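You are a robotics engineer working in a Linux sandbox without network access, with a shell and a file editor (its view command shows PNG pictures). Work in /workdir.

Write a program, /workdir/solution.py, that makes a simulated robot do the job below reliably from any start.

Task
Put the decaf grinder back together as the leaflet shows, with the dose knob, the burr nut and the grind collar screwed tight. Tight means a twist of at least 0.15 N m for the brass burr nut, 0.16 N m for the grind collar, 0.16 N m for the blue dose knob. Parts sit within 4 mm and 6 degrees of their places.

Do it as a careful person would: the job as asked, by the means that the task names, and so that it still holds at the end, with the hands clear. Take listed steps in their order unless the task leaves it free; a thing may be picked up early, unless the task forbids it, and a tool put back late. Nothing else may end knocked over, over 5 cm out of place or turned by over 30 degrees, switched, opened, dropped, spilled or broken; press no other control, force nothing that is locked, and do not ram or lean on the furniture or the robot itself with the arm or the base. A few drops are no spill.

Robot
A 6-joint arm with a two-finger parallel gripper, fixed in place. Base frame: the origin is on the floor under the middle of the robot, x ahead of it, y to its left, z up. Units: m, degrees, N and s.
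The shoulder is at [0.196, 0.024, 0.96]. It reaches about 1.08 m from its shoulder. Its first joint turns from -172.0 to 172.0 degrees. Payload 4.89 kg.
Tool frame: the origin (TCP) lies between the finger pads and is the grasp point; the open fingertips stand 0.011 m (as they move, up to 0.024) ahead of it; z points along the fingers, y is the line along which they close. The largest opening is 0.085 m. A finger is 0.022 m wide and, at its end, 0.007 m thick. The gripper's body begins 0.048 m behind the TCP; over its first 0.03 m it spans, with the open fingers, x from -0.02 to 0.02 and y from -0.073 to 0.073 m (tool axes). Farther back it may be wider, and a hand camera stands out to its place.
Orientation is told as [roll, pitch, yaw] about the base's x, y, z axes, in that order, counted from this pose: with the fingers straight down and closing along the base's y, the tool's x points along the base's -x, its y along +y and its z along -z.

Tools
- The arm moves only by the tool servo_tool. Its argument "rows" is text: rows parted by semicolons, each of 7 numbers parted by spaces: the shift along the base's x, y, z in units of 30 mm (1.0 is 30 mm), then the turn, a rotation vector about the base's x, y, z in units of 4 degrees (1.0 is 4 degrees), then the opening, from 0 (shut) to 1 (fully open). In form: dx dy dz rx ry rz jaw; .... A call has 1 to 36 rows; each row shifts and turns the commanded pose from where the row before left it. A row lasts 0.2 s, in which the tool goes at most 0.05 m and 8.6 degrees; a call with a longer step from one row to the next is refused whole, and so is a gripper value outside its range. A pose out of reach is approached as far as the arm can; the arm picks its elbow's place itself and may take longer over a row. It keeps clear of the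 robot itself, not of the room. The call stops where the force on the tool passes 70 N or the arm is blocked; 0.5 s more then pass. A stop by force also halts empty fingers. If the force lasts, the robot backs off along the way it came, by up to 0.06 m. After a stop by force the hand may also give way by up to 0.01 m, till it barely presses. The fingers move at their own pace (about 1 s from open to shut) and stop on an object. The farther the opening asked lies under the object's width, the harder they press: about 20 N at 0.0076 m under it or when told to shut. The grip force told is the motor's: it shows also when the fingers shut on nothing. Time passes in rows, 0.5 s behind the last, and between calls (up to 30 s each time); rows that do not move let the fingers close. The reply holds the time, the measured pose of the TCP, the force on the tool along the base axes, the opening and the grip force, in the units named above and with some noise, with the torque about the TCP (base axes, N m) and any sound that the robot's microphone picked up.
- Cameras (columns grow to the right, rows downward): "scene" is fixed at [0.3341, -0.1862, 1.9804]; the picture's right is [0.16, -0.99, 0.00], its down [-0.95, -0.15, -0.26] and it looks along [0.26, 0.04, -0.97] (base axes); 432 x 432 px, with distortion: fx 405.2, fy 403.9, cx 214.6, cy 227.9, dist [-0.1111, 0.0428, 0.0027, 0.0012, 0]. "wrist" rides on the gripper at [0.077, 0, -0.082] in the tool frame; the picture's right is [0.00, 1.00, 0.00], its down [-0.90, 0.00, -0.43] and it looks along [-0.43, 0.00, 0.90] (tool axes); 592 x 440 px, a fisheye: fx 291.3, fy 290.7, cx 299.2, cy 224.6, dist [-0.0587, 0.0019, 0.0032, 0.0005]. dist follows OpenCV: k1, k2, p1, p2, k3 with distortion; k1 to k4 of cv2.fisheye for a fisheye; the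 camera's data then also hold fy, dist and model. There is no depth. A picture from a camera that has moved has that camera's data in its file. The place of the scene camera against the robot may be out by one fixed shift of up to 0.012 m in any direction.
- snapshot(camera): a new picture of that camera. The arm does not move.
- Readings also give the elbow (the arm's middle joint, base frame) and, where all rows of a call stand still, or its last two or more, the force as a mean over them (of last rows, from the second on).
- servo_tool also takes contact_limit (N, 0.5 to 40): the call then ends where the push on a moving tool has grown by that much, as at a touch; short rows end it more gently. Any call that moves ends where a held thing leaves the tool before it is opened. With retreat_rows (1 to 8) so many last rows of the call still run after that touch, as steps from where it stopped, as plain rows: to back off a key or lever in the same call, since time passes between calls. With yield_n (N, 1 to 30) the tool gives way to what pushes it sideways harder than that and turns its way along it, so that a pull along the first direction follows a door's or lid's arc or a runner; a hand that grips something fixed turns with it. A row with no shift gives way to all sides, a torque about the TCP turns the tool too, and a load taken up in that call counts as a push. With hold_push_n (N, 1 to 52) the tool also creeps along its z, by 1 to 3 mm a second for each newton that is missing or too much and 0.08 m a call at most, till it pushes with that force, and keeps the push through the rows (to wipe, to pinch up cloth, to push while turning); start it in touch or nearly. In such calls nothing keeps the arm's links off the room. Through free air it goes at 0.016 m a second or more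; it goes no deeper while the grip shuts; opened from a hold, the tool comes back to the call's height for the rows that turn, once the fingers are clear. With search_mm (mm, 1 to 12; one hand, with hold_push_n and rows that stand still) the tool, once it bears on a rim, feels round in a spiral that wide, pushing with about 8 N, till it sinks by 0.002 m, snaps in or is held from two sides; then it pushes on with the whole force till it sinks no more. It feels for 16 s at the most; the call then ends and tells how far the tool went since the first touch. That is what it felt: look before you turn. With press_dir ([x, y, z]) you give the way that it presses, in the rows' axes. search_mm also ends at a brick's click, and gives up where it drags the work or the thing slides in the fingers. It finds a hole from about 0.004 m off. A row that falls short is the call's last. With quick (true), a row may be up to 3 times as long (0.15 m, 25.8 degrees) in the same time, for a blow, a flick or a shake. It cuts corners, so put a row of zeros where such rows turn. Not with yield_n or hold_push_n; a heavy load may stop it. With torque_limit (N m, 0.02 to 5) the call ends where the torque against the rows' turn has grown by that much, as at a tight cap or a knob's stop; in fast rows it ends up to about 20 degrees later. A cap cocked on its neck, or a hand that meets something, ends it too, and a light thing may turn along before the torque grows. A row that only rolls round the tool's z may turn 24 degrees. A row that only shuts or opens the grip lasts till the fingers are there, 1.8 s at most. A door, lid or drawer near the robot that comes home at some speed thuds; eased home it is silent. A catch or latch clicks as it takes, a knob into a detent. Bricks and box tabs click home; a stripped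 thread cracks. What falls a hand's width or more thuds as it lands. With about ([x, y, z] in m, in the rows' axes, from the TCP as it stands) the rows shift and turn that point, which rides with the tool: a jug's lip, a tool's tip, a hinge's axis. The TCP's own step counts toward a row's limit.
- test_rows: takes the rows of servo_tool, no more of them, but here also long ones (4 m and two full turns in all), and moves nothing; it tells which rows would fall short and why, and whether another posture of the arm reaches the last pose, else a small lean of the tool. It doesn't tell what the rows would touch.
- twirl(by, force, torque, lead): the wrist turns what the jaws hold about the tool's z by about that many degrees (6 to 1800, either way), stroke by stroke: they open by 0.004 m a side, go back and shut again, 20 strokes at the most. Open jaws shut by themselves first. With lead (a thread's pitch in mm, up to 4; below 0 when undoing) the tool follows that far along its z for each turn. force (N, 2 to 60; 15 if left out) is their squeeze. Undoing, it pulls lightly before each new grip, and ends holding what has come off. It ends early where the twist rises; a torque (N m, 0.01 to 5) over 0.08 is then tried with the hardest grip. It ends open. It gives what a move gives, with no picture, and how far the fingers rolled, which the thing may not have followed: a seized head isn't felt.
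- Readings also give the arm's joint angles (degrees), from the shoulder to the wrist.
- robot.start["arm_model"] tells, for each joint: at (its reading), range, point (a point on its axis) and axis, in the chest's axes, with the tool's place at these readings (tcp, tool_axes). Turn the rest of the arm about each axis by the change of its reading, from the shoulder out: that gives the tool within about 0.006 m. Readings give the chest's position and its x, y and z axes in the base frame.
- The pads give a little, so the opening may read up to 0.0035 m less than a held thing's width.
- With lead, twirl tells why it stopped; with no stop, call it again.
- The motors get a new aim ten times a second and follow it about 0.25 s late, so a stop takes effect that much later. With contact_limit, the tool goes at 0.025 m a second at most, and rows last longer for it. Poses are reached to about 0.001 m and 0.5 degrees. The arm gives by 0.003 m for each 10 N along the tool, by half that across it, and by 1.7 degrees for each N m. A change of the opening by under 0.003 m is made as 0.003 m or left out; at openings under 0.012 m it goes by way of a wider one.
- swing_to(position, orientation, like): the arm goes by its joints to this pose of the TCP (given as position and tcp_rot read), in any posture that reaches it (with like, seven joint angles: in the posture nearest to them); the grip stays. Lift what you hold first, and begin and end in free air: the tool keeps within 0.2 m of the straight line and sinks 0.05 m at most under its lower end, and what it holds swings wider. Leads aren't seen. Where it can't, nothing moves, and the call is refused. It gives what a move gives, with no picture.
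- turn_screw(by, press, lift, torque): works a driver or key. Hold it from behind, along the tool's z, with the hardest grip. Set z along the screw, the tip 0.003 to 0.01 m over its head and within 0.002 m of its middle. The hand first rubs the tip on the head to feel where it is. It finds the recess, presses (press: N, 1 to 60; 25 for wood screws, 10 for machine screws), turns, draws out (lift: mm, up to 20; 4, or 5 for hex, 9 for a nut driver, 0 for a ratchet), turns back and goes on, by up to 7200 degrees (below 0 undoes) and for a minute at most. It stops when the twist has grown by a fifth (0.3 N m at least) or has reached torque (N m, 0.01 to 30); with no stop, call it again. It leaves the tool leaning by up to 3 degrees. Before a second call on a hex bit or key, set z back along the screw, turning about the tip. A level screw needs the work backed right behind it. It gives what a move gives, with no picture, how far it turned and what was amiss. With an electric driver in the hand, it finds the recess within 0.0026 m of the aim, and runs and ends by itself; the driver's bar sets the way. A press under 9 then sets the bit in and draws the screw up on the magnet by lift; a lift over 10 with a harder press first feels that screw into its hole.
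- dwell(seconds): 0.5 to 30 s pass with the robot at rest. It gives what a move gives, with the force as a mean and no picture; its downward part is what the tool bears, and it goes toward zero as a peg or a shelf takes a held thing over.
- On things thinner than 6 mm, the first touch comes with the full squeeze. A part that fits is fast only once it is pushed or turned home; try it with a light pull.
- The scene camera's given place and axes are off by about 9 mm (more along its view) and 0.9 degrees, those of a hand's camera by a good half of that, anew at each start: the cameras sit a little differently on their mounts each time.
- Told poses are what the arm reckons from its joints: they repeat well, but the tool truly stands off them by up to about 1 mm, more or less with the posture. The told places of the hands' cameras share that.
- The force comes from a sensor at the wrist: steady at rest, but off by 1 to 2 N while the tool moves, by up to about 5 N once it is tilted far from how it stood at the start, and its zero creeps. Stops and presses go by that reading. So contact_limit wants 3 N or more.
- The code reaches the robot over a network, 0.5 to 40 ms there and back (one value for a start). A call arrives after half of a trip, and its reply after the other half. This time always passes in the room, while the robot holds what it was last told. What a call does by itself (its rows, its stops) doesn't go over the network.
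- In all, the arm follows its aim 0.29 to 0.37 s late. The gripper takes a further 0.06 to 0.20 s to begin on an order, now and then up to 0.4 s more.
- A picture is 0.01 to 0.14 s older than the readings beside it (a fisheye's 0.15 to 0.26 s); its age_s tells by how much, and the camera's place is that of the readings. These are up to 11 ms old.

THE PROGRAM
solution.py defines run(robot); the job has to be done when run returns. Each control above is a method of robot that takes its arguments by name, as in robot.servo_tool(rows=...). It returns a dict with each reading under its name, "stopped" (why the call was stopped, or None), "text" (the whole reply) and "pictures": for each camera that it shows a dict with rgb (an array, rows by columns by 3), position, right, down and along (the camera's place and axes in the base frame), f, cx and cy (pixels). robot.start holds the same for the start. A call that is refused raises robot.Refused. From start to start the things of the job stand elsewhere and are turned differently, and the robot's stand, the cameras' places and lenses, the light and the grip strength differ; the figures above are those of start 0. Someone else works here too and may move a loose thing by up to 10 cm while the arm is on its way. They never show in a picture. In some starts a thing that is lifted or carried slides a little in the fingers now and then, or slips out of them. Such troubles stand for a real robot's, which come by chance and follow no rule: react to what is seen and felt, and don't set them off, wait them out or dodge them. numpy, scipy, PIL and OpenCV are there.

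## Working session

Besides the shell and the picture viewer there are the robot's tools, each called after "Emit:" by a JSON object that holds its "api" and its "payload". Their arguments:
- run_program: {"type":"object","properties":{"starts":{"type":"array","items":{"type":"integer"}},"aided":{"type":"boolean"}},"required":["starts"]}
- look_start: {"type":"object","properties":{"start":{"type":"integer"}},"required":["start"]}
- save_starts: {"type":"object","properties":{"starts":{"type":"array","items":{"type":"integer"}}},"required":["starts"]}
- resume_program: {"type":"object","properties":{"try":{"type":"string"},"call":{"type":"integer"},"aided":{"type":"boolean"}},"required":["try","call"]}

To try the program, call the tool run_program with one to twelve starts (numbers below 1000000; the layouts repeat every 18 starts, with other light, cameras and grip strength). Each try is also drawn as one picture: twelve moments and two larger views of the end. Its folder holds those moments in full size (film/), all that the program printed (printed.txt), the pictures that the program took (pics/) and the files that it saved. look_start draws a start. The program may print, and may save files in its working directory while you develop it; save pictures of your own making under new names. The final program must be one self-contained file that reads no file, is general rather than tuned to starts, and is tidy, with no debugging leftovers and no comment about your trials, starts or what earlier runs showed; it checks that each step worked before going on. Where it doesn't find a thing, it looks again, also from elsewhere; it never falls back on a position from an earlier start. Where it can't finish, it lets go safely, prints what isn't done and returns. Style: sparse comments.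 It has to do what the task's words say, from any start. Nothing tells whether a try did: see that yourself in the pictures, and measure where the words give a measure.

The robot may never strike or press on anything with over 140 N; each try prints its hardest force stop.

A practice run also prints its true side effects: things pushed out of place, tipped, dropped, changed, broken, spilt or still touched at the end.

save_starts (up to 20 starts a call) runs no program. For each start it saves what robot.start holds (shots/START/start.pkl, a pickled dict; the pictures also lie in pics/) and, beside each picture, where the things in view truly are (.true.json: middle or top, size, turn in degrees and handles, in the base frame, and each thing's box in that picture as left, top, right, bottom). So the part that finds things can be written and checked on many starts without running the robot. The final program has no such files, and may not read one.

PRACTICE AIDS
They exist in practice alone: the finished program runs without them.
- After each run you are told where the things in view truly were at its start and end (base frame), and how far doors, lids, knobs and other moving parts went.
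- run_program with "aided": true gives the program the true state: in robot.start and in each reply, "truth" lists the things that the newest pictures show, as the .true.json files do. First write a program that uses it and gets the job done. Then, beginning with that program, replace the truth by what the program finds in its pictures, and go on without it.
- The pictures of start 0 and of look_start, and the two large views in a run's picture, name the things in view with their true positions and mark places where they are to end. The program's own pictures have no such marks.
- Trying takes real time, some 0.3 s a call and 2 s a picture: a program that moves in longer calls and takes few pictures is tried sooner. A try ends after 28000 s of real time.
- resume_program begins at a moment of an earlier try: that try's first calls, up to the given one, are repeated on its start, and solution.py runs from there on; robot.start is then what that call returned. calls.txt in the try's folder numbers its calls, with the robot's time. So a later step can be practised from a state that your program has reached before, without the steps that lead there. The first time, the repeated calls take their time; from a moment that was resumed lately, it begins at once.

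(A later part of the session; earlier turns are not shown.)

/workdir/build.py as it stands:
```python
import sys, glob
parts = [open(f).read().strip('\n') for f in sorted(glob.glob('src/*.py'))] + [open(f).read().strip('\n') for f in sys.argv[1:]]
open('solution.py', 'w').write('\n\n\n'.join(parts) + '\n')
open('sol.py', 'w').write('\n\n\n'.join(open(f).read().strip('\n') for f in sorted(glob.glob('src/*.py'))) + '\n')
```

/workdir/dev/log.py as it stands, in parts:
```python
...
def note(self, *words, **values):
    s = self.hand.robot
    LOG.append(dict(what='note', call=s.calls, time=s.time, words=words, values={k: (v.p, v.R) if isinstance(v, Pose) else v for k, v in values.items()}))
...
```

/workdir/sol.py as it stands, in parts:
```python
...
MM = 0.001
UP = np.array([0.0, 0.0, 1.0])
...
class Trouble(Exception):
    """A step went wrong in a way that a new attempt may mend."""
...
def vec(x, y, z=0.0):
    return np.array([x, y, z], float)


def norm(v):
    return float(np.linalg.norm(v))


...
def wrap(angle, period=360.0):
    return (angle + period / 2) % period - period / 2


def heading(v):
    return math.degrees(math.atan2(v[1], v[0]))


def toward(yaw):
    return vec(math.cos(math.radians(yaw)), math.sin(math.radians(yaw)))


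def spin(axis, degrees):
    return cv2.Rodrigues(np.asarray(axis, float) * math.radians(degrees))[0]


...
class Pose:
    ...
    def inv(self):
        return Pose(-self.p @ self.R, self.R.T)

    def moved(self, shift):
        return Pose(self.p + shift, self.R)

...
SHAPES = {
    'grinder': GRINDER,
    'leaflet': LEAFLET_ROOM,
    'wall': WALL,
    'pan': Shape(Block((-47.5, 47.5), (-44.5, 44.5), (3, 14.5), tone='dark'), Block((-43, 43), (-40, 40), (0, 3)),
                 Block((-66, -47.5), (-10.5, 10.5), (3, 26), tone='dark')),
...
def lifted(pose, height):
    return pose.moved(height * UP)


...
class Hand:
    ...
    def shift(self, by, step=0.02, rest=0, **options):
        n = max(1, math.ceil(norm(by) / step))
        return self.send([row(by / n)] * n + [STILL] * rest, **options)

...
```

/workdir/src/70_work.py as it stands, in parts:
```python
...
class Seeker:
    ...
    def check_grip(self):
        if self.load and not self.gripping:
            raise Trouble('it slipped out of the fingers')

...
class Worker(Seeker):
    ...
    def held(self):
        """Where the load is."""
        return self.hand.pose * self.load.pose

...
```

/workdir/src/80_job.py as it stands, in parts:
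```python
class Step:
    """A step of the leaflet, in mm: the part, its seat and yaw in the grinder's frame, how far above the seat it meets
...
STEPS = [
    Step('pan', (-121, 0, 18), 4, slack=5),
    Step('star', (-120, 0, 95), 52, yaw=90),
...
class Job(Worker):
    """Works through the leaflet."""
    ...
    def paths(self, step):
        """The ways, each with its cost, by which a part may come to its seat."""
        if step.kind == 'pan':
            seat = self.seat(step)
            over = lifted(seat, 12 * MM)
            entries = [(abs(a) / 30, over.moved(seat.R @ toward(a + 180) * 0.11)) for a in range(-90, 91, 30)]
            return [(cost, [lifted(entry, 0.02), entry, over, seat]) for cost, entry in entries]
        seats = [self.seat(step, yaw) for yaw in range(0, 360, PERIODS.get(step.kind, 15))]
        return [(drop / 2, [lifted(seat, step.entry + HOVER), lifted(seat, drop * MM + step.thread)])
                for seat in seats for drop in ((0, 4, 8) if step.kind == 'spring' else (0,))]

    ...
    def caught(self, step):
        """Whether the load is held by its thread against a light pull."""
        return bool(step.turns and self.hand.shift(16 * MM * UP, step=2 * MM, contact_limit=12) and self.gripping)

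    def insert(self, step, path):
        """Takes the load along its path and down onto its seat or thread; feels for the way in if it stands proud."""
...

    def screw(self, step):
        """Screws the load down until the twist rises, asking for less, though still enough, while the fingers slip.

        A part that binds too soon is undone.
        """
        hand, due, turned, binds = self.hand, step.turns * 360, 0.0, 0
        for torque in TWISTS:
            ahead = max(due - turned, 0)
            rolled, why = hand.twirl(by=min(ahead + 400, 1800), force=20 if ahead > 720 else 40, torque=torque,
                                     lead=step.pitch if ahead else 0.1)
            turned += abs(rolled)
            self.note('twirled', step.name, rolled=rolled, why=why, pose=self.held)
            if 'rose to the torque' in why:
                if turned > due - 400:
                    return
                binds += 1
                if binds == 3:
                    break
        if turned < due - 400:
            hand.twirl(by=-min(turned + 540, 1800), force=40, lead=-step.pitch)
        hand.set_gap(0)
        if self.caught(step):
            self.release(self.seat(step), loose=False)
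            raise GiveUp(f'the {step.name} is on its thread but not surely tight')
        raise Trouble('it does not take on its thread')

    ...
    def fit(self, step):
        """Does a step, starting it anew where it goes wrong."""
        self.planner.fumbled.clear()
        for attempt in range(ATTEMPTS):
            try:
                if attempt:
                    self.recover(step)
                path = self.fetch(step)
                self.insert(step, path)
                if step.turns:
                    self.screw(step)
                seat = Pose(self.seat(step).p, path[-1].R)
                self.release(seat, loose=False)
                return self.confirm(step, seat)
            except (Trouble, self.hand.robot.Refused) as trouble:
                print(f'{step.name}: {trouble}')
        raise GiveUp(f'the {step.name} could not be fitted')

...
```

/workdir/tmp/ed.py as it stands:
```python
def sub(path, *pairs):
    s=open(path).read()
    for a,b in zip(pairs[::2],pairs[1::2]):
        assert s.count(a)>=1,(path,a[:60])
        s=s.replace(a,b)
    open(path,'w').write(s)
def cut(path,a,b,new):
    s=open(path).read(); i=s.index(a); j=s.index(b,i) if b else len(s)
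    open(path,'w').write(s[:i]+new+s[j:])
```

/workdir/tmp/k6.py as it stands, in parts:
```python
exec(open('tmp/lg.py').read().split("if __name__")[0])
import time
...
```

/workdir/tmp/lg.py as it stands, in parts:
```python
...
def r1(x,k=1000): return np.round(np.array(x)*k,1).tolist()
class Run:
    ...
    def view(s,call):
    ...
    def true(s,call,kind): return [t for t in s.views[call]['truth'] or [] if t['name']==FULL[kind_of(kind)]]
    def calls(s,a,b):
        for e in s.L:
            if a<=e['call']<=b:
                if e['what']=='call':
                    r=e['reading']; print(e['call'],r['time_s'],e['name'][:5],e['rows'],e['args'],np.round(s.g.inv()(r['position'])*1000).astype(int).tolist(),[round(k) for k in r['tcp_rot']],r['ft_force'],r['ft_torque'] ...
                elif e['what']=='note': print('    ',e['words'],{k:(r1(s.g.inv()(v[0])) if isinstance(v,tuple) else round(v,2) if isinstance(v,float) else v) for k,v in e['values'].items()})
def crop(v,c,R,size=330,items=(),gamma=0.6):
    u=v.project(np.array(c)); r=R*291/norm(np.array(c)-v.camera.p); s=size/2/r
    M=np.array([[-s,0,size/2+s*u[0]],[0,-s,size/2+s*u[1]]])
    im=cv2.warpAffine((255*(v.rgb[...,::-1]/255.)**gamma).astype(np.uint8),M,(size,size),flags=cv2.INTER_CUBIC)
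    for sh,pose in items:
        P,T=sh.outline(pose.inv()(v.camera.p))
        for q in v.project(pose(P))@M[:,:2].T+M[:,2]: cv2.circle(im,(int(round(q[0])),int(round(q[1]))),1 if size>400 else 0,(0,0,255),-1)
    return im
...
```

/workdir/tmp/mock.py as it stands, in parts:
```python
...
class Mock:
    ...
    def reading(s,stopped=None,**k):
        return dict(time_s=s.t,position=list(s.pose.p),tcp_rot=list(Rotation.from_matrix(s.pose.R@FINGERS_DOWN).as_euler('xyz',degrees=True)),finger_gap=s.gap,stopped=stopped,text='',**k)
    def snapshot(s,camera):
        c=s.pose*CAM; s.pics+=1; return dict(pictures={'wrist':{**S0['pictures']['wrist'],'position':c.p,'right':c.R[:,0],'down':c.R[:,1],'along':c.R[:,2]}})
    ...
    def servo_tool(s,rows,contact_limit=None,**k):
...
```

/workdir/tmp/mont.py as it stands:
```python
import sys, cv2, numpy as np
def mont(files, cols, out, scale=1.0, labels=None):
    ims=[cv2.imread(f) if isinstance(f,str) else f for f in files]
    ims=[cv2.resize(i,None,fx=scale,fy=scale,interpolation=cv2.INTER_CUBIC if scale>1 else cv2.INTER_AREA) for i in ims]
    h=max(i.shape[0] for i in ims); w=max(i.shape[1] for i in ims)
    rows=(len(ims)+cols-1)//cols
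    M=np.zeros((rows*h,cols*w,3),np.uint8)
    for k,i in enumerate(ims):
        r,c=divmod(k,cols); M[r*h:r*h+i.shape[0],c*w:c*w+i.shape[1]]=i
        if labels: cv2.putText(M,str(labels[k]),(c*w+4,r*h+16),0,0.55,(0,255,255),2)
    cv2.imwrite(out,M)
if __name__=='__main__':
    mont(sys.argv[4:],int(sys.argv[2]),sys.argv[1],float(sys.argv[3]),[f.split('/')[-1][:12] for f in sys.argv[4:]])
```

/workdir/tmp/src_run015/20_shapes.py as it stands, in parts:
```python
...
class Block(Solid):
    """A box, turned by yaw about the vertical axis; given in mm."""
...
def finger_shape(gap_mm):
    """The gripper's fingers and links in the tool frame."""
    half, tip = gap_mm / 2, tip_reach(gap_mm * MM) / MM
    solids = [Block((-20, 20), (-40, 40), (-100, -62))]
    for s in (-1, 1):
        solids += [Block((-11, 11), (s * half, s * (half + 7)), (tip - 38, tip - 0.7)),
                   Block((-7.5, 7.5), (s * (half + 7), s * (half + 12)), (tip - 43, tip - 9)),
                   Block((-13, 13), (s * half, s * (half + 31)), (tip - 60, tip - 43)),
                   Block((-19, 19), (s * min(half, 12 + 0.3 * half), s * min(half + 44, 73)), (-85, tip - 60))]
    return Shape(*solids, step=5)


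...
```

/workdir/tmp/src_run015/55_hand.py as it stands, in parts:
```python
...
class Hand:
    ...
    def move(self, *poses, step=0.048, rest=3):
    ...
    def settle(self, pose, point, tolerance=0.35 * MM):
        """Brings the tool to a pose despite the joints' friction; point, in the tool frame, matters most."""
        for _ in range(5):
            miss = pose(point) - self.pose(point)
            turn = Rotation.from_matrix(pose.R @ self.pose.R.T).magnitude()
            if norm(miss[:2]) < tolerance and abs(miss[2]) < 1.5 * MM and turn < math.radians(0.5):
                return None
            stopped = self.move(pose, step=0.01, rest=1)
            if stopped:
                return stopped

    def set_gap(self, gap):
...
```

```bash
cd /workdir && python3 - <<'EOF'
import sys; sys.path.insert(0,'tmp')
from ed import *
sub('tmp/lg.py',"if isinstance(v,tuple) else","if isinstance(v,tuple) and np.ndim(v[0]) else")
EOF
python3 - <<'EOF' | cut -c1-250
import sys; sys.path.insert(0,'tmp')
from lg import *
R=Run('015_start75')
for c in (321,323,331,333,335,337,339,341):
    print(c,[(r1(R.g.inv()(t['centre'])),t['tilt']) for t in R.true(c,'spring')])
R.calls(340,358)
ims=[crop(R.view(c),R.g(vec(-187,223,16)*MM),0.06) for c in (321,323,331,335)]
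mont(ims,4,'tmp/o.png',1,['321','323','331','335'])
R.calls(27,90)
EOF
```

```text
321 [([-186.2, 222.3, 17.0], 0)]
323 [([-186.2, 222.3, 17.0], 0)]
331 [([-168.1, 246.2, 17.0], 0), ([-5.2, 132.1, 9.0], 0)]
333 [([-168.1, 246.2, 17.0], 0)]
335 [([-168.1, 246.2, 17.0], 0)]
337 [([-168.1, 246.2, 17.0], 0), ([-5.2, 132.1, 9.0], 0)]
339 [([-168.1, 246.2, 17.0], 0), ([44.7, -0.9, 197.0], 0), ([-5.2, 132.1, 9.0], 0)]
341 [([-168.1, 246.2, 17.0], 0), ([-5.2, 132.1, 9.0], 0)]
340 998.9 servo 7 {} [-217, 312, 221] [0, 0, 0] [-1.5, -0.6, 0.1] [0.09, -0.23, 0.01] 24.9  
     ('search', 'spring 2') {'found': (np.float64(0.612721514047733), array([0.60021848, 0.19786003, 0.74699218]), 0.0, False)}
342 1001.7 servo 8 {} [-148, 186, 75] [0, 0, 7] [-2.3, 0.2, 0.7] [-0.03, -0.32, 0.0] 24.9  
344 1003.6 servo 6 {} [-163, 312, 75] [0, 0, 7] [-1.4, -0.7, 0.0] [0.09, -0.19, 0.04] 24.9  
346 1005.3 servo 5 {} [-106, 253, 75] [0, 0, 7] [-2.0, 0.1, 0.1] [-0.02, -0.28, 0.02] 24.9  
     ('sight', 'spring 2') {'score': 0.89, 'newest': 0.9, 'pose': [-168.6, 247.4, 8.0], 'old': [-168.9, 247.1, 8.0], 'perched': False}
348 1009.9 servo 8 {} [-169, 248, 67] [0, 0, 45] [-1.3, -0.2, 0.4] [0.03, -0.17, 0.0] 24.9  
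     ('sight', 'spring 2') {'score': 0.9, 'newest': 0.87, 'pose': [-168.9, 247.1, 8.0], 'old': [-168.6, 247.4, 8.0], 'perched': False}
350 1012.3 servo 8 {'contact_limit': 5} [-169, 248, 36] [0, 0, 45] [-2.0, -0.6, 0.7] [0.08, -0.28, 0.03] 24.9  
351 1013.8 servo 1 {} [-169, 248, 36] [0, 0, 45] [-2.2, -0.7, 0.9] [0.09, -0.3, 0.02] 11.6  
     ('gripped', 'spring 2') {'pose': [-169.1, 247.3, 8.0], 'old': [-169.1, 247.3, 8.0], 'tool': [-169.0, 247.5, 35.9]}
353 1021.1 servo 32 {} [-22, 38, 252] [0, 0, 30] [-1.8, 0.1, 0.2] [-0.03, -0.25, 0.01] 11.6  
354 1022.1 servo 2 {} [-22, 38, 252] [0, 0, 30] [-1.7, 0.3, 0.6] [-0.05, -0.23, 0.01] 11.6  
355 1024.7 servo 9 {'contact_limit': 4} [-22, 38, 216] [0, 0, 30] [-1.4, -0.5, 0.9] [0.07, -0.21, 0.01] 11.3 stopped in row 9: the force on the tool changed by as much a 
     ('lowered', 'spring 2') {'height': np.float64(0.0), 'pose': [-22.0, 37.7, 187.6]}
356 1026.0 servo 1 {} [-22, 38, 216] [0, 0, 30] [-1.7, -0.2, 0.4] [0.03, -0.24, 0.03] 19.7  
357 1027.8 servo 6 {} [-22, 38, 265] [0, 0, 30] [-1.5, -0.2, 0.1] [0.03, -0.19, -0.01] 19.7  
     ('seen', 'spring 2') {'score': 0.78, 'pose': [-22.0, 38.1, 187.5], 'old': [-22.0, 38.1, 187.5]}
27 70.3 servo 1 {} [-170, -130, 279] [0, 0, 0] [-0.4, -0.8, 0.7] [0.11, -0.07, 0.02] 85.3  
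28 72.8 servo 9 {} [-144, -327, 150] [0, 0, -45] [-0.6, 0.5, 0.6] [-0.08, -0.09, 0.03] 85.3  
     ('sight', 'pan') {'score': 0.85, 'newest': 0.85, 'pose': [-183.0, -278.7, -0.4], 'old': [-182.4, -279.4, -0.9], 'perched': False}
     ('stray', 'star') {'score': 0.53}
     ('stray', 'doser lid') {'score': 0.86}
     ('stray', 'guard') {'score': 0.84}
30 78.9 servo 23 {} [-182, -355, 66] [0, -22, 91] [-1.3, -0.8, 0.8] [0.09, -0.17, -0.05] 36.5  
     ('sight', 'pan') {'score': 0.71, 'newest': 0.71, 'pose': [-182.6, -279.0, -0.4], 'old': [-183.0, -278.7, -0.4], 'perched': False}
32 81.3 servo 8 {'contact_limit': 5} [-181, -342, 35] [0, -22, 90] [-1.6, -0.9, 0.9] [0.07, -0.19, -0.06] 36.5  
33 82.6 servo 1 {} [-181, -342, 35] [0, -22, 90] [-1.3, -0.6, 1.3] [0.02, -0.15, -0.06] 22.0  
     ('gripped', 'pan') {'pose': [-182.2, -278.3, -0.8], 'old': [-181.6, -279.0, -0.4], 'tool': [-181.2, -342.3, 35.4]}
35 90.8 servo 36 {} [-295, 0, 133] [0, -22, 0] [0.4, 0.1, 0.5] [-0.02, 0.16, 0.02] 22.0  
36 92.9 servo 7 {} [-295, 0, 87] [0, -22, 0] [-0.1, 0.4, 0.1] [-0.07, 0.09, 0.01] 22.0  
     ('hover', 'pan') {'pose': [-231.4, -0.3, 48.4], 'old': [-231.4, -0.3, 50.8]}
38 95.4 servo 9 {} [-203, 0, 68] [0, -22, 0] [-0.2, 0.1, 0.4] [-0.01, 0.01, 0.02] 0.0 stopped in row 8: the held thing left the tool; the commande 
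39 96.7 servo 3 {} [-185, 0, 69] [0, -22, 0] [-0.2, 0.0, 0.9] [-0.01, 0.06, 0.02] 0.0  
40 98.1 servo 4 {'contact_limit': 4} [-185, 0, 51] [0, -22, 0] [-0.1, 0.3, 0.7] [-0.03, 0.04, 0.01] 0.0  
41 99.6 servo 1 {} [-185, 0, 51] [0, -22, 0] [0.0, 0.4, 0.3] [-0.03, 0.04, 0.0] 29.9  
42 101.5 servo 6 {} [-203, 0, 99] [0, -22, 0] [-0.4, 0.5, 0.1] [-0.06, -0.02, -0.02] 29.9  
43 105.6 servo 15 {} [-96, -139, 150] [0, 0, -18] [-0.5, -0.3, 0.4] [0.06, -0.07, 0.01] 29.9  
45 107.3 servo 5 {} [-171, -81, 149] [0, 0, -18] [-0.6, -0.5, 0.6] [0.06, -0.1, 0.03] 29.9  
47 109.5 servo 7 {} [-115, 90, 150] [0, 0, -18] [-0.6, -0.4, 0.4] [0.07, -0.09, 0.01] 29.9  
     ('sight', 'pan') {'score': 0.33, 'newest': 0.24, 'pose': [-117.4, -1.5, 7.5], 'old': [-121.2, -0.4, 18.0], 'perched': True}
49 112.2 servo 8 {} [-161, -91, 219] [0, 0, 0] [-0.9, -0.2, 0.4] [0.02, -0.1, 0.0] 29.9  
51 114.4 servo 7 {} [-21, 0, 260] [0, 0, 0] [-1.1, -0.3, 0.2] [0.04, -0.16, 0.01] 29.9  
53 116.5 servo 7 {} [-160, 90, 220] [0, 0, 0] [-0.8, -0.3, 0.0] [0.04, -0.11, 0.01] 29.9  
     ('search', 'pan') {'found': (np.float64(0.6858058143488168), array([ 0.55928482, -0.05022851,  0.75895971]), 6.854915719662042, True)}
55 148.8 servo 8 {} [-264, -80, 153] [0, 0, -22] [-0.5, 0.4, 0.6] [-0.07, -0.06, 0.02] 29.9  
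57 151.0 servo 7 {} [-197, 90, 154] [0, 0, -22] [-0.4, -0.1, 0.4] [0.03, -0.06, 0.01] 29.9  
59 152.9 servo 6 {} [-165, -22, 153] [0, 0, -21] [-0.7, 0.3, 0.6] [-0.05, -0.1, 0.03] 29.9  
     ('sight', 'pan') {'score': 0.65, 'newest': 0.65, 'pose': [-210.2, -0.9, 20.9], 'old': [-210.1, -1.0, 20.0], 'perched': True}
     ('stray', 'star') {'score': 0.51}
     ('stray', 'sweeper') {'score': 0.75}
61 157.1 servo 6 {} [-265, 5, 97] [2, 0, -8] [-0.4, -0.1, 0.8] [-0.01, -0.05, 0.0] 36.0  
     ('sight', 'pan') {'score': 0.65, 'newest': 0.62, 'pose': [-210.1, -0.9, 20.9], 'old': [-210.2, -0.9, 20.9], 'perched': True}
63 158.7 servo 2 {} [-265, 5, 97] [1, 0, -8] [-0.6, 0.0, 0.6] [0.0, -0.08, 0.02] 36.0  
64 160.9 servo 8 {'contact_limit': 5} [-265, 6, 67] [1, 0, -8] [-1.3, 0.3, 0.8] [-0.05, -0.19, 0.03] 36.0  
65 162.2 servo 1 {} [-265, 6, 67] [1, 0, -8] [-1.1, 0.1, 0.9] [-0.03, -0.17, 0.03] 22.0  
     ('gripped', 'pan') {'pose': [-210.3, -1.2, 20.9], 'old': [-210.2, -1.0, 20.9], 'tool': [-264.7, 6.2, 66.6]}
67 170.5 servo 36 {} [-144, 376, 64] [0, -7, 30] [-0.7, 0.4, 0.3] [-0.06, -0.06, 0.0] 22.0  
68 172.1 servo 5 {} [-144, 375, 64] [0, -7, 30] [-0.7, 0.5, 0.1] [-0.07, -0.07, 0.01] 22.0  
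     ('hover', 'pan') {'pose': [-91.8, 404.9, 24.8], 'old': [-91.8, 404.9, 25.2]}
70 174.9 servo 7 {'contact_limit': 4} [-144, 375, 39] [0, -7, 30] [-0.6, 0.2, 0.9] [-0.03, -0.05, 0.01] 22.0 stopped in row 7: the force on the tool changed by as much a 
71 176.0 servo 1 {} [-144, 375, 39] [0, -7, 30] [-0.8, 0.3, 0.8] [-0.04, -0.09, 0.01] 30.4  
72 177.9 servo 6 {} [-149, 372, 88] [0, -7, 30] [-0.8, 0.4, 0.3] [-0.05, -0.11, 0.0] 30.4  
73 179.9 servo 6 {} [-48, 418, 150] [0, 0, 19] [-0.7, -0.2, 0.5] [0.02, -0.1, 0.0] 30.4  
     ('sight', 'pan') {'score': 0.8, 'newest': 0.8, 'pose': [-92.4, 405.2, -0.4], 'old': [-92.0, 404.6, 0.0], 'perched': False}
     ('stray', 'collar') {'score': 0.74}
     ('stray', 'spring 1') {'score': 0.98}
     ('stray', 'nut') {'score': 0.69}
75 182.8 servo 8 {} [-158, 367, 66] [0, -22, 30] [-0.4, 0.7, 0.4] [-0.09, -0.01, -0.02] 36.5  
     ('sight', 'pan') {'score': 0.68, 'newest': 0.68, 'pose': [-91.0, 406.6, -0.3], 'old': [-92.4, 405.2, -0.4], 'perched': False}
77 183.9 servo 2 {} [-157, 368, 66] [0, -22, 31] [-0.5, 0.5, 0.6] [-0.05, -0.01, -0.02] 36.5  
78 186.2 servo 8 {'contact_limit': 5} [-146, 374, 36] [0, -22, 31] [-1.0, 0.3, 0.9] [-0.07, -0.07, -0.01] 36.5  
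79 187.5 servo 1 {} [-146, 374, 36] [0, -22, 31] [-1.0, 0.0, 0.7] [-0.01, -0.09, -0.01] 22.0  
     ('gripped', 'pan') {'pose': [-90.3, 406.6, -0.9], 'old': [-90.7, 406.1, -0.3], 'tool': [-146.0, 373.6, 35.9]}
81 195.8 servo 36 {} [-226, 20, 199] [0, -22, 0] [-0.5, 1.2, 0.0] [-0.15, 0.04, -0.04] 22.0  
82 199.6 servo 16 {} [-296, 1, 87] [0, -22, 0] [-0.3, 1.1, 0.1] [-0.14, 0.05, -0.02] 22.0  
     ('hover', 'pan') {'pose': [-231.6, -0.1, 48.7], 'old': [-231.3, -0.1, 50.2]}
84 202.7 servo 9 {} [-185, 0, 67] [0, -23, 0] [-0.5, 0.1, 0.0] [-0.01, 0.03, 0.02] 22.0  
85 203.7 servo 2 {} [-187, 0, 68] [0, -23, 0] [-0.4, 0.5, -0.2] [-0.07, 0.05, -0.01] 22.0  
86 205.3 servo 4 {'contact_limit': 4} [-186, 0, 54] [0, -23, 0] [-0.8, 0.7, 1.6] [-0.09, -0.03, -0.05] 22.0 stopped in row 4: the force on the tool changed by as much a 
     ('lowered', 'pan') {'height': np.float64(-0.0), 'pose': [-121.2, -0.1, 16.1]}
87 206.4 servo 1 {} [-186, 0, 54] [0, -23, 0] [-0.6, 0.9, 0.8] [-0.11, -0.01, -0.03] 30.4  
88 208.3 servo 6 {} [-206, -1, 100] [0, -23, 0] [-0.6, 0.5, 0.3] [-0.07, -0.05, -0.01] 30.4  
     ('seen', 'pan') {'score': 0.55, 'there': 0.37, 'pose': [-122.7, -2.4, 18.0], 'old': [-121.0, 0.0, 18.0]}
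90 209.3 servo 1 {} [-206, -1, 99] [0, -23, 0] [-0.2, 0.6, 0.2] [-0.08, 0.01, -0.01] 30.4  
```

View /workdir/tmp/o.png

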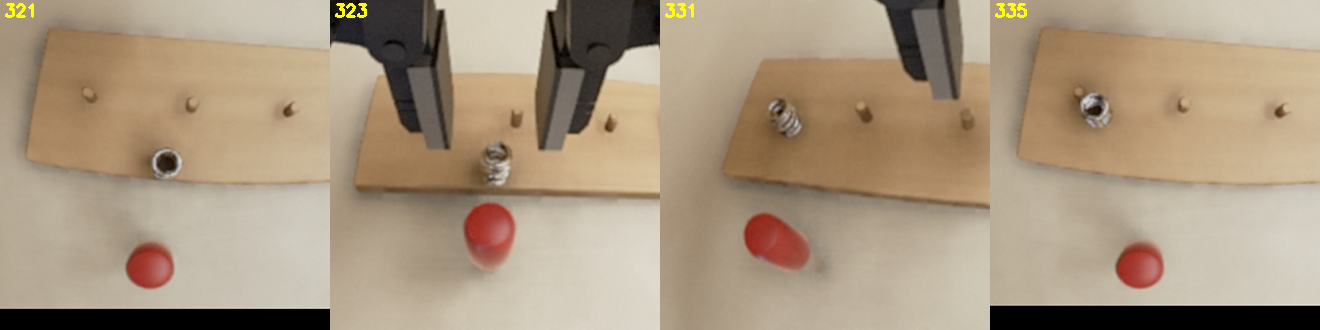

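```bash
cd /workdir && ls start0 start0/pics shots 2>/dev/null | head -30; python3 - <<'EOF' | cut -c1-250
import sys; sys.path.insert(0,'tmp')
from lg import *
for f in sorted(glob.glob('runs/01[235]*')):
    try: R=Run(f)
    except Exception: continue
    seen=[e for e in R.notes if e['words']==('seen','pan')]
    low=[e for e in R.notes if e['words']==('lowered','pan')]
    if not seen: continue
    c=seen[-1]['call']; T=None;G=None
    for k in sorted(R.views):
        if k>=c:
            T=T or R.true(k,'pan')
        G=G or [t for t in R.views[k]['truth'] or [] if t['name']=='decaf grinder body']
    if not T or not G: continue
    yaw=G[0]['yaw']+90; g=Pose(np.array(G[0]['centre'])*(1,1,0)+(0,0,0.74),spin(UP,yaw))
    g=Pose(g((0.0133,0.0017,0)),g.R)
    print(f[5:],'true',r1(g.inv()(T[0]['centre'])),T[0]['yaw']-G[0]['yaw'],T[0]['tilt'],'mine',r1(R.g.inv()(T[0]['centre'])),'seen',r1(R.g.inv()(Pose(*seen[-1]['values']['pose'])(SHAPES['pan'].middle))),round(seen[-1]['values']['score'],2),round(seen[-1]['values'].get('there',0),2),'low',r1(R.g.inv()(low[-1]['values']['pose'][0])))
EOF
```

```text
shots:
0
1
10
11
12
13
14
15
16
17
2
3
4
5
6
7
8
9

start0:
pics

start0/pics:
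000_scene.json
000_scene.png
000_wrist.json
000_wrist.png
012_start38 true [-131.3, 0.3, 31.0] -1.0 0 mine [-131.1, 0.4, 31.2] seen [-131.6, 0.2, 30.9] 0.61 0 low [-121.0, 0.3, 22.0]
012_start40 true [-130.3, -0.7, 31.0] 0.0 0 mine [-130.1, -0.5, 31.3] seen [-129.1, 1.8, 31.1] 0.61 0 low [-121.1, -0.3, 17.1]
012_start41 true [-130.3, 0.3, 31.0] 0.0 0 mine [-130.3, 0.6, 31.1] seen [-128.8, 0.0, 31.0] 0.19 0 low [-120.6, 0.2, 16.4]
012_start43 true [-131.3, 0.3, 31.0] 0.0 0 mine [-131.0, 0.2, 31.8] seen [-128.7, 2.4, 31.0] 0.54 0 low [-120.0, 0.4, 17.9]
012_start47 true [-130.3, -0.7, 31.0] 0.0 0 mine [-129.6, -0.9, 31.2] seen [-129.1, 2.2, 31.0] 0.64 0 low [-120.4, -0.5, 16.9]
012_start49 true [-130.3, 0.3, 31.0] 0.0 0 mine [-130.0, 0.6, 31.5] seen [-128.1, 2.3, 31.0] 0.6 0 low [-120.3, 0.2, 17.1]
012_start51 true [-127.3, -0.7, 31.0] 0.0 0 mine [-127.4, -0.4, 31.1] seen [-134.1, -1.8, 30.9] 0.49 0 low [-121.8, 1.1, 28.7]
012_start52 true [-130.3, -0.7, 31.0] 0.0 0 mine [-129.9, -0.6, 31.7] seen [-129.1, 1.9, 31.1] 0.59 0 low [-120.6, -0.7, 17.6]
013_start38 true [-130.3, -0.7, 31.0] 0.0 0 mine [-130.1, -0.6, 31.2] seen [-128.7, 1.6, 31.1] 0.52 0.47 low [-120.4, -0.2, 17.4]
013_start41 true [-130.3, 0.3, 31.0] 0.0 0 mine [-130.3, 0.6, 31.3] seen [-129.4, -1.2, 31.0] 0.58 0.54 low [-120.4, -0.3, 17.4]
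013_start43 true [-131.3, -0.7, 31.0] 0.0 0 mine [-131.0, -0.8, 31.7] seen [-128.9, 2.2, 31.0] 0.54 0.48 low [-120.6, 0.0, 17.0]
013_start49 true [-130.3, 0.3, 31.0] 0.0 0 mine [-130.2, 0.4, 31.6] seen [-130.4, -1.4, 31.0] 0.62 0.51 low [-120.6, -0.0, 17.3]
013_start51 true [-129.3, -0.7, 31.0] 0.0 0 mine [-129.5, -0.5, 31.0] seen [-128.5, 1.4, 31.0] 0.53 0.4 low [-120.5, 0.0, 17.9]
013_start52 true [-130.3, 0.3, 31.0] 0.0 0 mine [-129.9, 0.4, 31.6] seen [-128.8, 2.0, 31.0] 0.62 0.51 low [-120.6, -0.5, 17.9]
013_start55 true [-131.4, -1.0, 31.0] 0.0 0 mine [-131.0, -0.2, 32.2] seen [-129.3, 2.0, 30.9] 0.62 0.56 low [-120.9, -0.4, 17.2]
013_start62 true [-129.3, 1.3, 31.0] 0.0 0 mine [-128.8, 0.8, 31.0] seen [-129.8, -0.6, 31.1] 0.67 0.61 low [-120.3, 0.2, 17.1]
015_start64 true [-131.3, 0.3, 31.0] 0.0 0 mine [-130.8, 0.9, 33.1] seen [-130.8, -1.0, 31.0] 0.6 0.53 low [-120.8, -0.2, 17.7]
015_start65 true [-130.3, 0.3, 31.0] 0.0 0 mine [-130.5, -0.3, 31.5] seen [-128.2, -0.1, 30.9] 0.52 0.51 low [-120.5, -0.2, 17.1]
015_start66 true [-131.4, 0.4, 31.0] 0.0 0 mine [-131.3, 0.3, 32.1] seen [-130.4, -1.3, 31.0] 0.56 0.48 low [-120.7, 0.0, 16.9]
015_start67 true [-130.3, 0.3, 31.0] 0.0 0 mine [-130.6, 0.1, 30.8] seen [-129.3, -1.1, 31.1] 0.55 0.51 low [-120.9, 0.1, 17.0]
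015_start68 true [-129.3, -0.3, 31.0] 0.0 0 mine [-129.6, 0.7, 31.8] seen [-128.6, -1.8, 31.2] 0.6 0.53 low [-120.2, 0.4, 18.3]
015_start69 true [-130.3, -0.7, 31.0] 0.0 0 mine [-130.2, 0.7, 31.2] seen [-128.8, -0.9, 31.0] 0.55 0.44 low [-120.6, 0.8, 15.4]
015_start70 true [-130.3, 0.3, 31.0] 0.0 0 mine [-129.7, -0.5, 31.0] seen [-128.6, -1.6, 31.0] 0.62 0.48 low [-120.0, -0.2, 17.6]
015_start71 true [-130.3, -0.7, 31.0] 0.0 0 mine [-129.8, -0.6, 31.6] seen [-129.6, -1.6, 31.0] 0.6 0.5 low [-120.8, -0.4, 17.4]
015_start72 true [-129.3, 0.3, 31.0] 0.0 0 mine [-129.4, 1.1, 31.8] seen [-128.6, 1.6, 30.9] 0.6 0.52 low [-120.6, 0.1, 18.1]
015_start73 true [-130.0, -1.0, 31.0] 0.0 0 mine [-129.9, -0.3, 31.8] seen [-128.8, 1.7, 31.0] 0.53 0.51 low [-120.6, -0.9, 17.4]
015_start75 true [-133.3, -0.7, 31.0] 0.0 0 mine [-132.3, -1.8, 32.0] seen [-131.9, -2.0, 31.0] 0.55 0.37 low [-121.2, -0.1, 16.1]
015_start78 true [-131.3, -0.7, 31.0] 0.0 0 mine [-131.0, -0.3, 31.5] seen [-130.3, 2.4, 31.0] 0.61 0.57 low [-121.5, -0.1, 17.2]
```

View /workdir/start0/pics/000_scene.png

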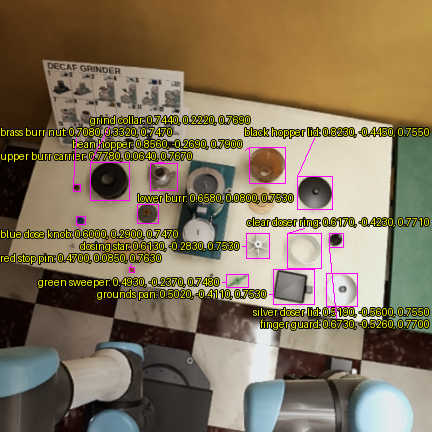

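```bash
cd /workdir && python3 - <<'EOF'
import sys; sys.path.insert(0,'tmp')
from ed import *
sub('src/20_shapes.py',"""                   Block((-19, 19), (s * min(half""","""                   Block((-13, 13), (s * 30, s * 66), (-90, -55)),
                   Block((-19, 19), (s * min(half""")
sub('src/55_hand.py','''            if norm(miss[:2]) < tolerance and abs(miss[2]) < 1.5 * MM and turn < math.radians(0.5):
                return None
            stopped = self.move(pose, step=0.01, rest=1)
            if stopped:
                return stopped
''','''            there = norm(miss[:2]) < tolerance and abs(miss[2]) < 1.5 * MM and turn < math.radians(0.5)
            if there or norm(self.reading['ft_force'][:2]) > 8 or self.move(pose, step=0.01, rest=1):
                break
''')
EOF
grep -n "settle" src/*.py; python3 tmp/lg.py 015_start69 33 46 | cut -c1-200; python3 - <<'EOF' | cut -c1-250
import sys; sys.path.insert(0,'tmp')
from lg import *
R=Run('015_start75')
for c in (74,76,80,83,89): print(c,[(r1(R.g.inv()(t['centre'])),t['tilt'],t['yaw'],t['size']) for t in R.true(c,'pan')])
for e in R.notes:
    if 74<=e['call']<=89 and 'pose' in e['values']: print(e['call'],e['words'],r1(R.g.inv()(Pose(*e['values']['pose'])(SHAPES['pan'].middle))),round(Pose(*e['values']['pose']).tilt,1))
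import numpy as np
for f in sorted(glob.glob('runs/01[35]*')):
    R=Run(f)
    print(f,max((round(norm(e['reading']['ft_force'][:2]),1),e['call']) for e in R.L if e['what']=='call'))
EOF
cat > solution.py <<'EOF'
def run(robot):
    def show(tag, r):
        t = [k for k in robot.snapshot(camera='wrist')['truth'] if 'pan' in k['name']]
        print(tag, r['position'], r['ft_force'], r['ft_torque'], r['stopped'], [(k['centre'], k['tilt'], k['yaw']) for k in t])
    show('start', robot.start)
    show('push', robot.servo_tool(rows='0.04 0 0 0 0 0 0;' * 7 + '0.04 0 0 0 0 0 0', contact_limit=3))
    for _ in range(5):
        show('step', robot.servo_tool(rows='0.033 0 0 0 0 0 0;0 0 0 0 0 0 0'))
EOF
```

```text
src/55_hand.py:57:    def settle(self, pose, point, tolerance=0.35 * MM):
src/70_work.py:192:        hand.settle(backed(tool, distance), vec(0, 0, 0.02), tolerance=0.7 * MM)
src/70_work.py:238:        self.hand.settle(self.holding_at(pose), self.load.pose.p, tolerance)
33 86.6 servo 8 {'contact_limit': 5} [-154, -228, 35] [0, -15, 161] [0.5, 0.2, 0.2] [-0.03, 0.02, 0.02] 36.8  
34 88.1 servo 1 {} [-154, -228, 35] [0, -15, 161] [0.5, 0.3, 0.2] [-0.05, -0.02, 0.01] 22.0  
     ('gripped', 'pan') {'pose': [-218.8, -205.7, -0.1], 'old': [-218.0, -205.6, -0.1], 'tool': [-154.3, -227.4, 34.8]}
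36 96.5 servo 36 {} [-217, -97, 189] [6, -8, -34] [0.5, 0.0, -1.2] [0.04, 0.08, -0.01] 22.0  
37 100.4 servo 16 {} [-244, -95, 86] [0, -15, 0] [0.7, -0.7, -1.6] [0.12, 0.09, 0.02] 22.0  
     ('hover', 'pan') {'pose': [-176.1, -95.2, 50.1], 'old': [-176.1, -95.2, 50.8]}
39 103.7 servo 10 {} [-189, 0, 65] [0, -15, 0] [0.5, -1.2, -0.9] [0.15, 0.06, 0.05] 22.0  
40 105.1 servo 4 {'contact_limit': 4} [-189, 0, 57] [0, -15, 0] [0.5, -1.1, -2.0] [0.15, 0.06, 0.03] 22.0 stopped in row 4: the force on the tool changed by as much a 
     ('lowered', 'pan') {'height': np.float64(0.0), 'pose': [-120.5, -0.1, 22.2]}
41 122.0 servo 2 {'hold_push_n': 8, 'search_mm': 4, 'press_dir': [0, 0, -1]} [-198, -1, 50] [0, -16, 2] [-5.4, -5.1, 11.1] [0.12, 0.03, -0.47] 22.0  ['the tool went since the first touch: [-0.0086, -0
     ('searched', 'pan') {'height': np.float64(-0.0), 'pose': [-128.9, 1.5, 15.8]}
42 123.7 servo 5 {} [-197, 0, 62] [0, -16, 3] [0.1, -0.1, -2.2] [0.0, -0.01, 0.0] 22.0  
     ('hover', 'pan') {'pose': [-128.7, 3.4, 27.2], 'old': [-128.7, 3.4, 27.2]}
44 125.4 servo 2 {} [-189, 0, 66] [1, -15, 0] [-0.2, -1.2, -1.4] [0.16, -0.02, 0.01] 22.0  
45 127.1 servo 4 {'contact_limit': 4} [-189, 0, 51] [1, -15, 0] [0.8, -0.9, -0.9] [0.1, 0.08, 0.04] 22.0 stopped in row 4: the force on the tool changed by as much a 
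     ('lowered', 'pan') {'height': np.float64(-0.0), 'pose': [-120.6, 0.8, 15.4]}
46 128.2 servo 1 {} [-189, 0, 51] [1, -15, 0] [0.9, -1.0, -1.0] [0.13, 0.07, 0.04] 30.0  
74 [([-99.0, 400.2, 14.0], 0, -60.0, [0.09, 0.114, 0.026])]
76 [([-99.0, 400.2, 14.0], 0, -60.0, [0.09, 0.114, 0.026])]
80 [([-99.0, 400.2, 14.0], 0, -60.0, [0.09, 0.114, 0.026])]
83 [([-242.3, -0.7, 65.0], 0, -91.0, [0.09, 0.114, 0.026])]
89 [([-132.3, -1.8, 32.0], 0, -90.0, [0.09, 0.114, 0.026])]
74 ('sight', 'pan') [-100.4, 400.5, 12.6] 0.0
76 ('sight', 'pan') [-99.0, 402.0, 12.7] 0.0
80 ('gripped', 'pan') [-98.2, 401.8, 12.1] 0.0
83 ('hover', 'pan') [-240.7, -0.0, 61.8] 0.8
86 ('lowered', 'pan') [-130.5, -0.1, 29.1] 0.1
89 ('seen', 'pan') [-131.9, -2.0, 31.0] 0.0
runs/013_start38 (1.7, 206)
runs/013_start41 (1.2, 329)
runs/013_start43 (2.0, 284)
runs/013_start49 (1.7, 164)
runs/013_start51 (4.2, 279)
runs/013_start52 (1.5, 34)
runs/013_start55 (1.8, 255)
runs/013_start62 (3.4, 500)
runs/015_start64 (2.9, 303)
runs/015_start65 (55.5, 244)
runs/015_start66 (5.0, 285)
runs/015_start67 (4.2, 312)
runs/015_start68 (2.4, 244)
runs/015_start69 (7.4, 41)
runs/015_start70 (3.8, 301)
runs/015_start71 (2.2, 104)
runs/015_start72 (2.2, 120)
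runs/015_start73 (1.7, 296)
runs/015_start75 (3.2, 413)
runs/015_start78 (3.9, 308)
```

Emit:
{"api": "resume_program", "payload": {"try": "015_start69", "call": 45, "aided": true}}

```text
start 69: the program ran to its end; ended at 134 s after 13 calls; force stops 0; side effects: gr tray is still touched; picture: runs/016_start69/film.png
truly, at the start (base frame, m): grounds pan middle [0.411, -0.209, 0.753], turned 71.0 degrees; dosing star middle [0.535, -0.148, 0.753], turned 100.0 degrees; green sweeper middle [0.39, -0.004, 0.748], turned -57.0 degrees; clear doser ring middle [0.545, -0.27, 0.771], turned -90.0 degrees; silver doser lid middle [0.498, -0.401, 0.755], turned 22.0 degrees; lower burr middle [0.558, 0.166, 0.753], turned -3.0 degrees; small spring middle [0.414, 0.364, 0.748], turned -43.0 degrees; small spring middle [0.365, 0.098, 0.748], turned 17.0 degrees; upper burr carrier middle [0.661, 0.145, 0.767], turned 7.0 degrees; red stop pin middle [0.499, 0.125, 0.763], turned -127.0 degrees; bean hopper middle [0.855, -0.064, 0.79], turned 3.0 degrees; finger guard middle [0.855, -0.381, 0.77], turned -84.0 degrees; black hopper lid middle [0.715, -0.306, 0.755], turned -82.0 degrees; blue dose knob middle [0.386, 0.208, 0.747], turned 29.0 degrees; brass burr nut middle [0.554, 0.443, 0.747], turned 1.0 degrees; grind collar middle [0.58, 0.3, 0.769], turned 72.0 degrees
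truly, at the end (base frame, m): grounds pan middle [0.493, -0.001, 0.772], turned -90.0 degrees; dosing star middle [0.535, -0.148, 0.753], turned 100.0 degrees; green sweeper middle [0.39, -0.004, 0.748], turned -57.0 degrees; clear doser ring middle [0.545, -0.27, 0.771], turned -90.0 degrees; silver doser lid middle [0.498, -0.401, 0.755], turned 22.0 degrees; lower burr middle [0.558, 0.166, 0.753], turned -3.0 degrees; small spring middle [0.414, 0.364, 0.748], turned -43.0 degrees; small spring middle [0.365, 0.098, 0.748], turned 17.0 degrees; upper burr carrier middle [0.661, 0.145, 0.767], turned 7.0 degrees; red stop pin middle [0.499, 0.125, 0.763], turned -127.0 degrees; bean hopper middle [0.855, -0.064, 0.79], turned 3.0 degrees; finger guard middle [0.855, -0.381, 0.77], turned -84.0 degrees; black hopper lid middle [0.715, -0.306, 0.755], turned -82.0 degrees; blue dose knob middle [0.386, 0.208, 0.747], turned 29.0 degrees; brass burr nut middle [0.554, 0.443, 0.747], turned 1.0 degrees; grind collar middle [0.58, 0.3, 0.769], turned 72.0 degrees
start [0.4315, -0.0006, 0.7911] [0.8, -0.9, -0.9] [0.1, 0.08, 0.04] stopped in row 4: the force on the tool changed by as much as was asked; the commanded pose now lies on the row's line, as far along as the tool got [([0.49, -0.001, 0.772], 2, -90.0)]
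push [0.4341, -0.0011, 0.7909] [-0.1, -0.6, -1.0] [0.09, 0.14, 0.1] stopped in row 5: the force on the tool changed by as much as was asked; the commanded pose now lies on the row's line, as far along as the tool got [([0.493, -0.001, 0.772], 2, -90.0)]
step [0.4342, -0.0011, 0.791] [-3.6, -0.7, 0.6] [0.24, 0.11, 0.28] None [([0.493, -0.001, 0.772], 2, -90.0)]
step [0.4344, -0.0013, 0.7911] [-6.5, -2.1, 0.2] [0.2, 0.13, 0.23] None [([0.493, -0.001, 0.772], 2, -90.0)]
step [0.4346, -0.0014, 0.7912] [-10.0, -3.5, 0.5] [0.19, 0.09, 0.22] None [([0.493, -0.001, 0.772], 1, -90.0)]
step [0.4346, -0.0013, 0.7913] [-10.1, -2.7, 0.7] [0.18, 0.09, 0.23] None [([0.493, -0.001, 0.772], 1, -90.0)]
step [0.4346, -0.0013, 0.7913] [-13.9, -1.8, 1.8] [0.19, 0.21, 0.21] None [([0.493, -0.001, 0.772], 1, -90.0)]
```

```bash
cd /workdir
python3 - <<'EOF'
import sys; sys.path.insert(0,'tmp')
from ed import *
sub('src/80_job.py',"Step('pan', (-121, 0, 18), 4, slack=5)","Step('pan', (-119, 0, 18), 4, slack=5)",
'''            seat = self.seat(step)
            over = lifted(seat, 12 * MM)
            entries = [(abs(a) / 30, over.moved(seat.R @ toward(a + 180) * 0.11)) for a in range(-90, 91, 30)]
            return [(cost, [lifted(entry, 0.02), entry, over, seat]) for cost, entry in entries]
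''','''            short = self.seat(step) * Pose((-3.5 * MM, 0, 0))
            over = lifted(short, 12 * MM)
            entries = [(abs(a) / 30, over * Pose(toward(a + 180) * 0.109)) for a in range(-90, 91, 30)]
            return [(cost, [lifted(entry, 0.02), entry, over, short]) for cost, entry in entries]
''',
'''    def screw(self, step):''','''    def slide_home(self, step):
        """Slides the load forward until it meets its stop."""
        seat = self.seat(step)
        for _ in range(3):
            short = (seat.p - self.held.p) @ seat.R[:, 0]
            met = self.hand.shift((short + 6 * MM) * seat.R[:, 0], step=1.5 * MM, contact_limit=4)
            self.check_grip()
            self.note('slid', step.name, met=met, pose=self.held)
            if not met:
                break
            if norm((seat.p - self.held.p)[:2]) < 4 * MM:
                return self.hand.shift(-1 * MM * seat.R[:, 0], rest=2)
        raise Trouble('it does not meet its stop')

    def screw(self, step):''',
'''                    self.screw(step)
''','''                    self.screw(step)
                elif step.kind == 'pan':
                    self.slide_home(step)
''')
EOF
python3 build.py dev/log.py
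python3 - <<'EOF' | cut -c1-330
import sys; sys.path.insert(0,'tmp')
from lg import *
import collections
T=collections.defaultdict(list)
for f in sorted(glob.glob('runs/01[35]*')):
    R=Run(f)
    if 'assembled' not in open(f+'/printed.txt').read(): continue
    last={}
    G=None
    for k in sorted(R.views):
        for t in R.views[k]['truth'] or []:
            if t['name']=='decaf grinder body': G=t
            else:
                p=R.g.inv()(t['centre'])
                key=t['name']
                if 'spring' in key:
                    if p[2]<0.15: continue
                    key+=str(round(heading(p)/120)%3)
                last[key]=(p,t,k)
    for n,(p,t,k) in last.items(): T[n].append((*(p*1000),wrap(t['yaw']-G['yaw'],{'dosing star':60,'green sweeper':180,'upper burr carrier':120}.get(n,360)),t.get('tilt',0)))
for n,v in T.items():
    v=np.array(v); print(f'{n:20}',len(v),'min',np.round(v.min(0),1),'max',np.round(v.max(0),1))
EOF
```

```text
grounds pan          17 min [-131.3   -0.8   30.8    0.     0. ] max [-128.8    1.1   33.1    0.     0. ]
dosing star          17 min [-121.    -0.5  107.8    0.     0. ] max [-118.8    1.9  110.1    1.     0. ]
green sweeper        17 min [-121.    -0.5  128.8   -2.     0. ] max [-119.     1.1  131.1    0.     0. ]
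clear doser ring     17 min [-120.5   -0.5  125.8    5.     0. ] max [-118.7    1.1  128.1  111.     0. ]
silver doser lid     17 min [-121.5   -1.1  165.8 -135.     0. ] max [-118.7    2.1  168.1  167.     0. ]
lower burr           17 min [  -1.5   -0.9  182.8 -155.     0. ] max [  1.    1.2 185.1  89.    0. ]
upper burr carrier   17 min [ -5.6  -9.4 210.8  -1.    0. ] max [ 10.4   9.2 213.1   1.    0. ]
red stop pin         17 min [  -0.6  -69.5  172.8 -171.     0. ] max [  0.3 -67.8 175.1 174.    0. ]
bean hopper          17 min [  -0.9   -1.2  273.8 -175.     0. ] max [  0.9   1.2 276.1 170.    0. ]
finger guard         17 min [  -1.6   -0.9  282.8 -150.     0. ] max [  0.9   1.5 285.1 166.    0. ]
black hopper lid     17 min [ -0.9  -1.4 332.8 -95.    0. ] max [  0.8   2.2 335.1 160.    0. ]
blue dose knob       17 min [-120.6   -0.5  142.8 -171.     0. ] max [-119.3    1.1  145.1  151.     0. ]
brass burr nut       17 min [  -0.9   -0.4  201.8 -159.     0. ] max [  0.3   1.2 204.1 169.  180. ]
grind collar         17 min [  -0.9   -0.4  206.8 -177.     0. ] max [  0.3   1.2 209.1 139.    0. ]
wooden hopper stand  17 min [  38.6 -188.4    6.8  -25.     0. ] max [ 132.6 -158.5    9.1   18.     0. ]
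peg board            17 min [-187.6  184.5   10.8   -5.     0. ] max [-130.6  216.    13.1   15.     0. ]
grinder leaflet      16 min [236.2 263.6 132.8  -6.    0. ] max [283.3 365.4 135.1   6.    0. ]
small spring0        17 min [  42.5   -0.5  195.8 -127.     0. ] max [ 44.7   1.6 198.1 131.    0. ]
small spring1        17 min [ -22.7   37.6  195.8 -175.     0. ] max [-21.5  39.2 198.1 130.    0. ]
small spring2        17 min [ -23.   -39.4  195.8 -170.     0. ] max [-20.7 -37.3 198.1 172.    0. ]
```

```bash
cd /workdir && sed -i 's/contact_limit=12) and self.gripping/contact_limit=11) and self.gripping/' src/80_job.py && python3 build.py dev/log.py
```

```text
(no output)
```

Emit:
{"api": "resume_program", "payload": {"try": "015_start75", "call": 397, "aided": true}}

```text
start 75: the program ran to its end; ended at 1343 s after 88 calls; force stops 0; side effects: none; picture: runs/017_start75/film.png
truly, at the start (base frame, m): grounds pan middle [0.587, -0.339, 0.753], turned 0.0 degrees; dosing star middle [0.645, -0.21, 0.753], turned -84.0 degrees; green sweeper middle [0.571, -0.215, 0.748], turned -99.0 degrees; clear doser ring middle [0.815, -0.538, 0.771], turned -104.0 degrees; silver doser lid middle [0.59, -0.487, 0.755], turned 155.0 degrees; lower burr middle [0.517, -0.038, 0.753], turned 22.0 degrees; small spring middle [0.583, 0.173, 0.756], turned 16.0 degrees; small spring middle [0.728, 0.211, 0.748], turned -77.0 degrees; upper burr carrier middle [0.848, 0.111, 0.767], turned -73.0 degrees; red stop pin middle [0.549, 0.175, 0.763], turned -114.0 degrees; bean hopper middle [0.814, -0.231, 0.795], turned -86.0 degrees; finger guard middle [0.713, -0.379, 0.77], turned 146.0 degrees; black hopper lid middle [0.946, -0.362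, 0.755], turned 89.0 degrees; blue dose knob middle [0.537, 0.309, 0.747], turned -68.0 degrees; brass burr nut middle [0.724, 0.143, 0.747], turned 21.0 degrees; grind collar middle [0.823, 0.249, 0.769], turned -96.0 degrees
truly, at the end (base frame, m): grounds pan middle [0.637, -0.051, 0.771], turned -90.0 degrees; dosing star middle [0.65, -0.05, 0.848], turned -90.0 degrees; clear doser ring middle [0.65, -0.05, 0.866], turned -60.0 degrees; silver doser lid middle [0.65, -0.051, 0.906], turned -167.0 degrees; bean hopper middle [0.77, -0.05, 1.014], turned -70.0 degrees; black hopper lid middle [0.77, -0.05, 1.073], turned 105.0 degrees; grind collar middle [0.77, -0.05, 0.947], turned -104.0 degrees; decaf grinder body middle [0.757, -0.052, 0.845], turned -90.0 degrees
The grinder is assembled.
time 1342.7 calls 485 cpu 10
```

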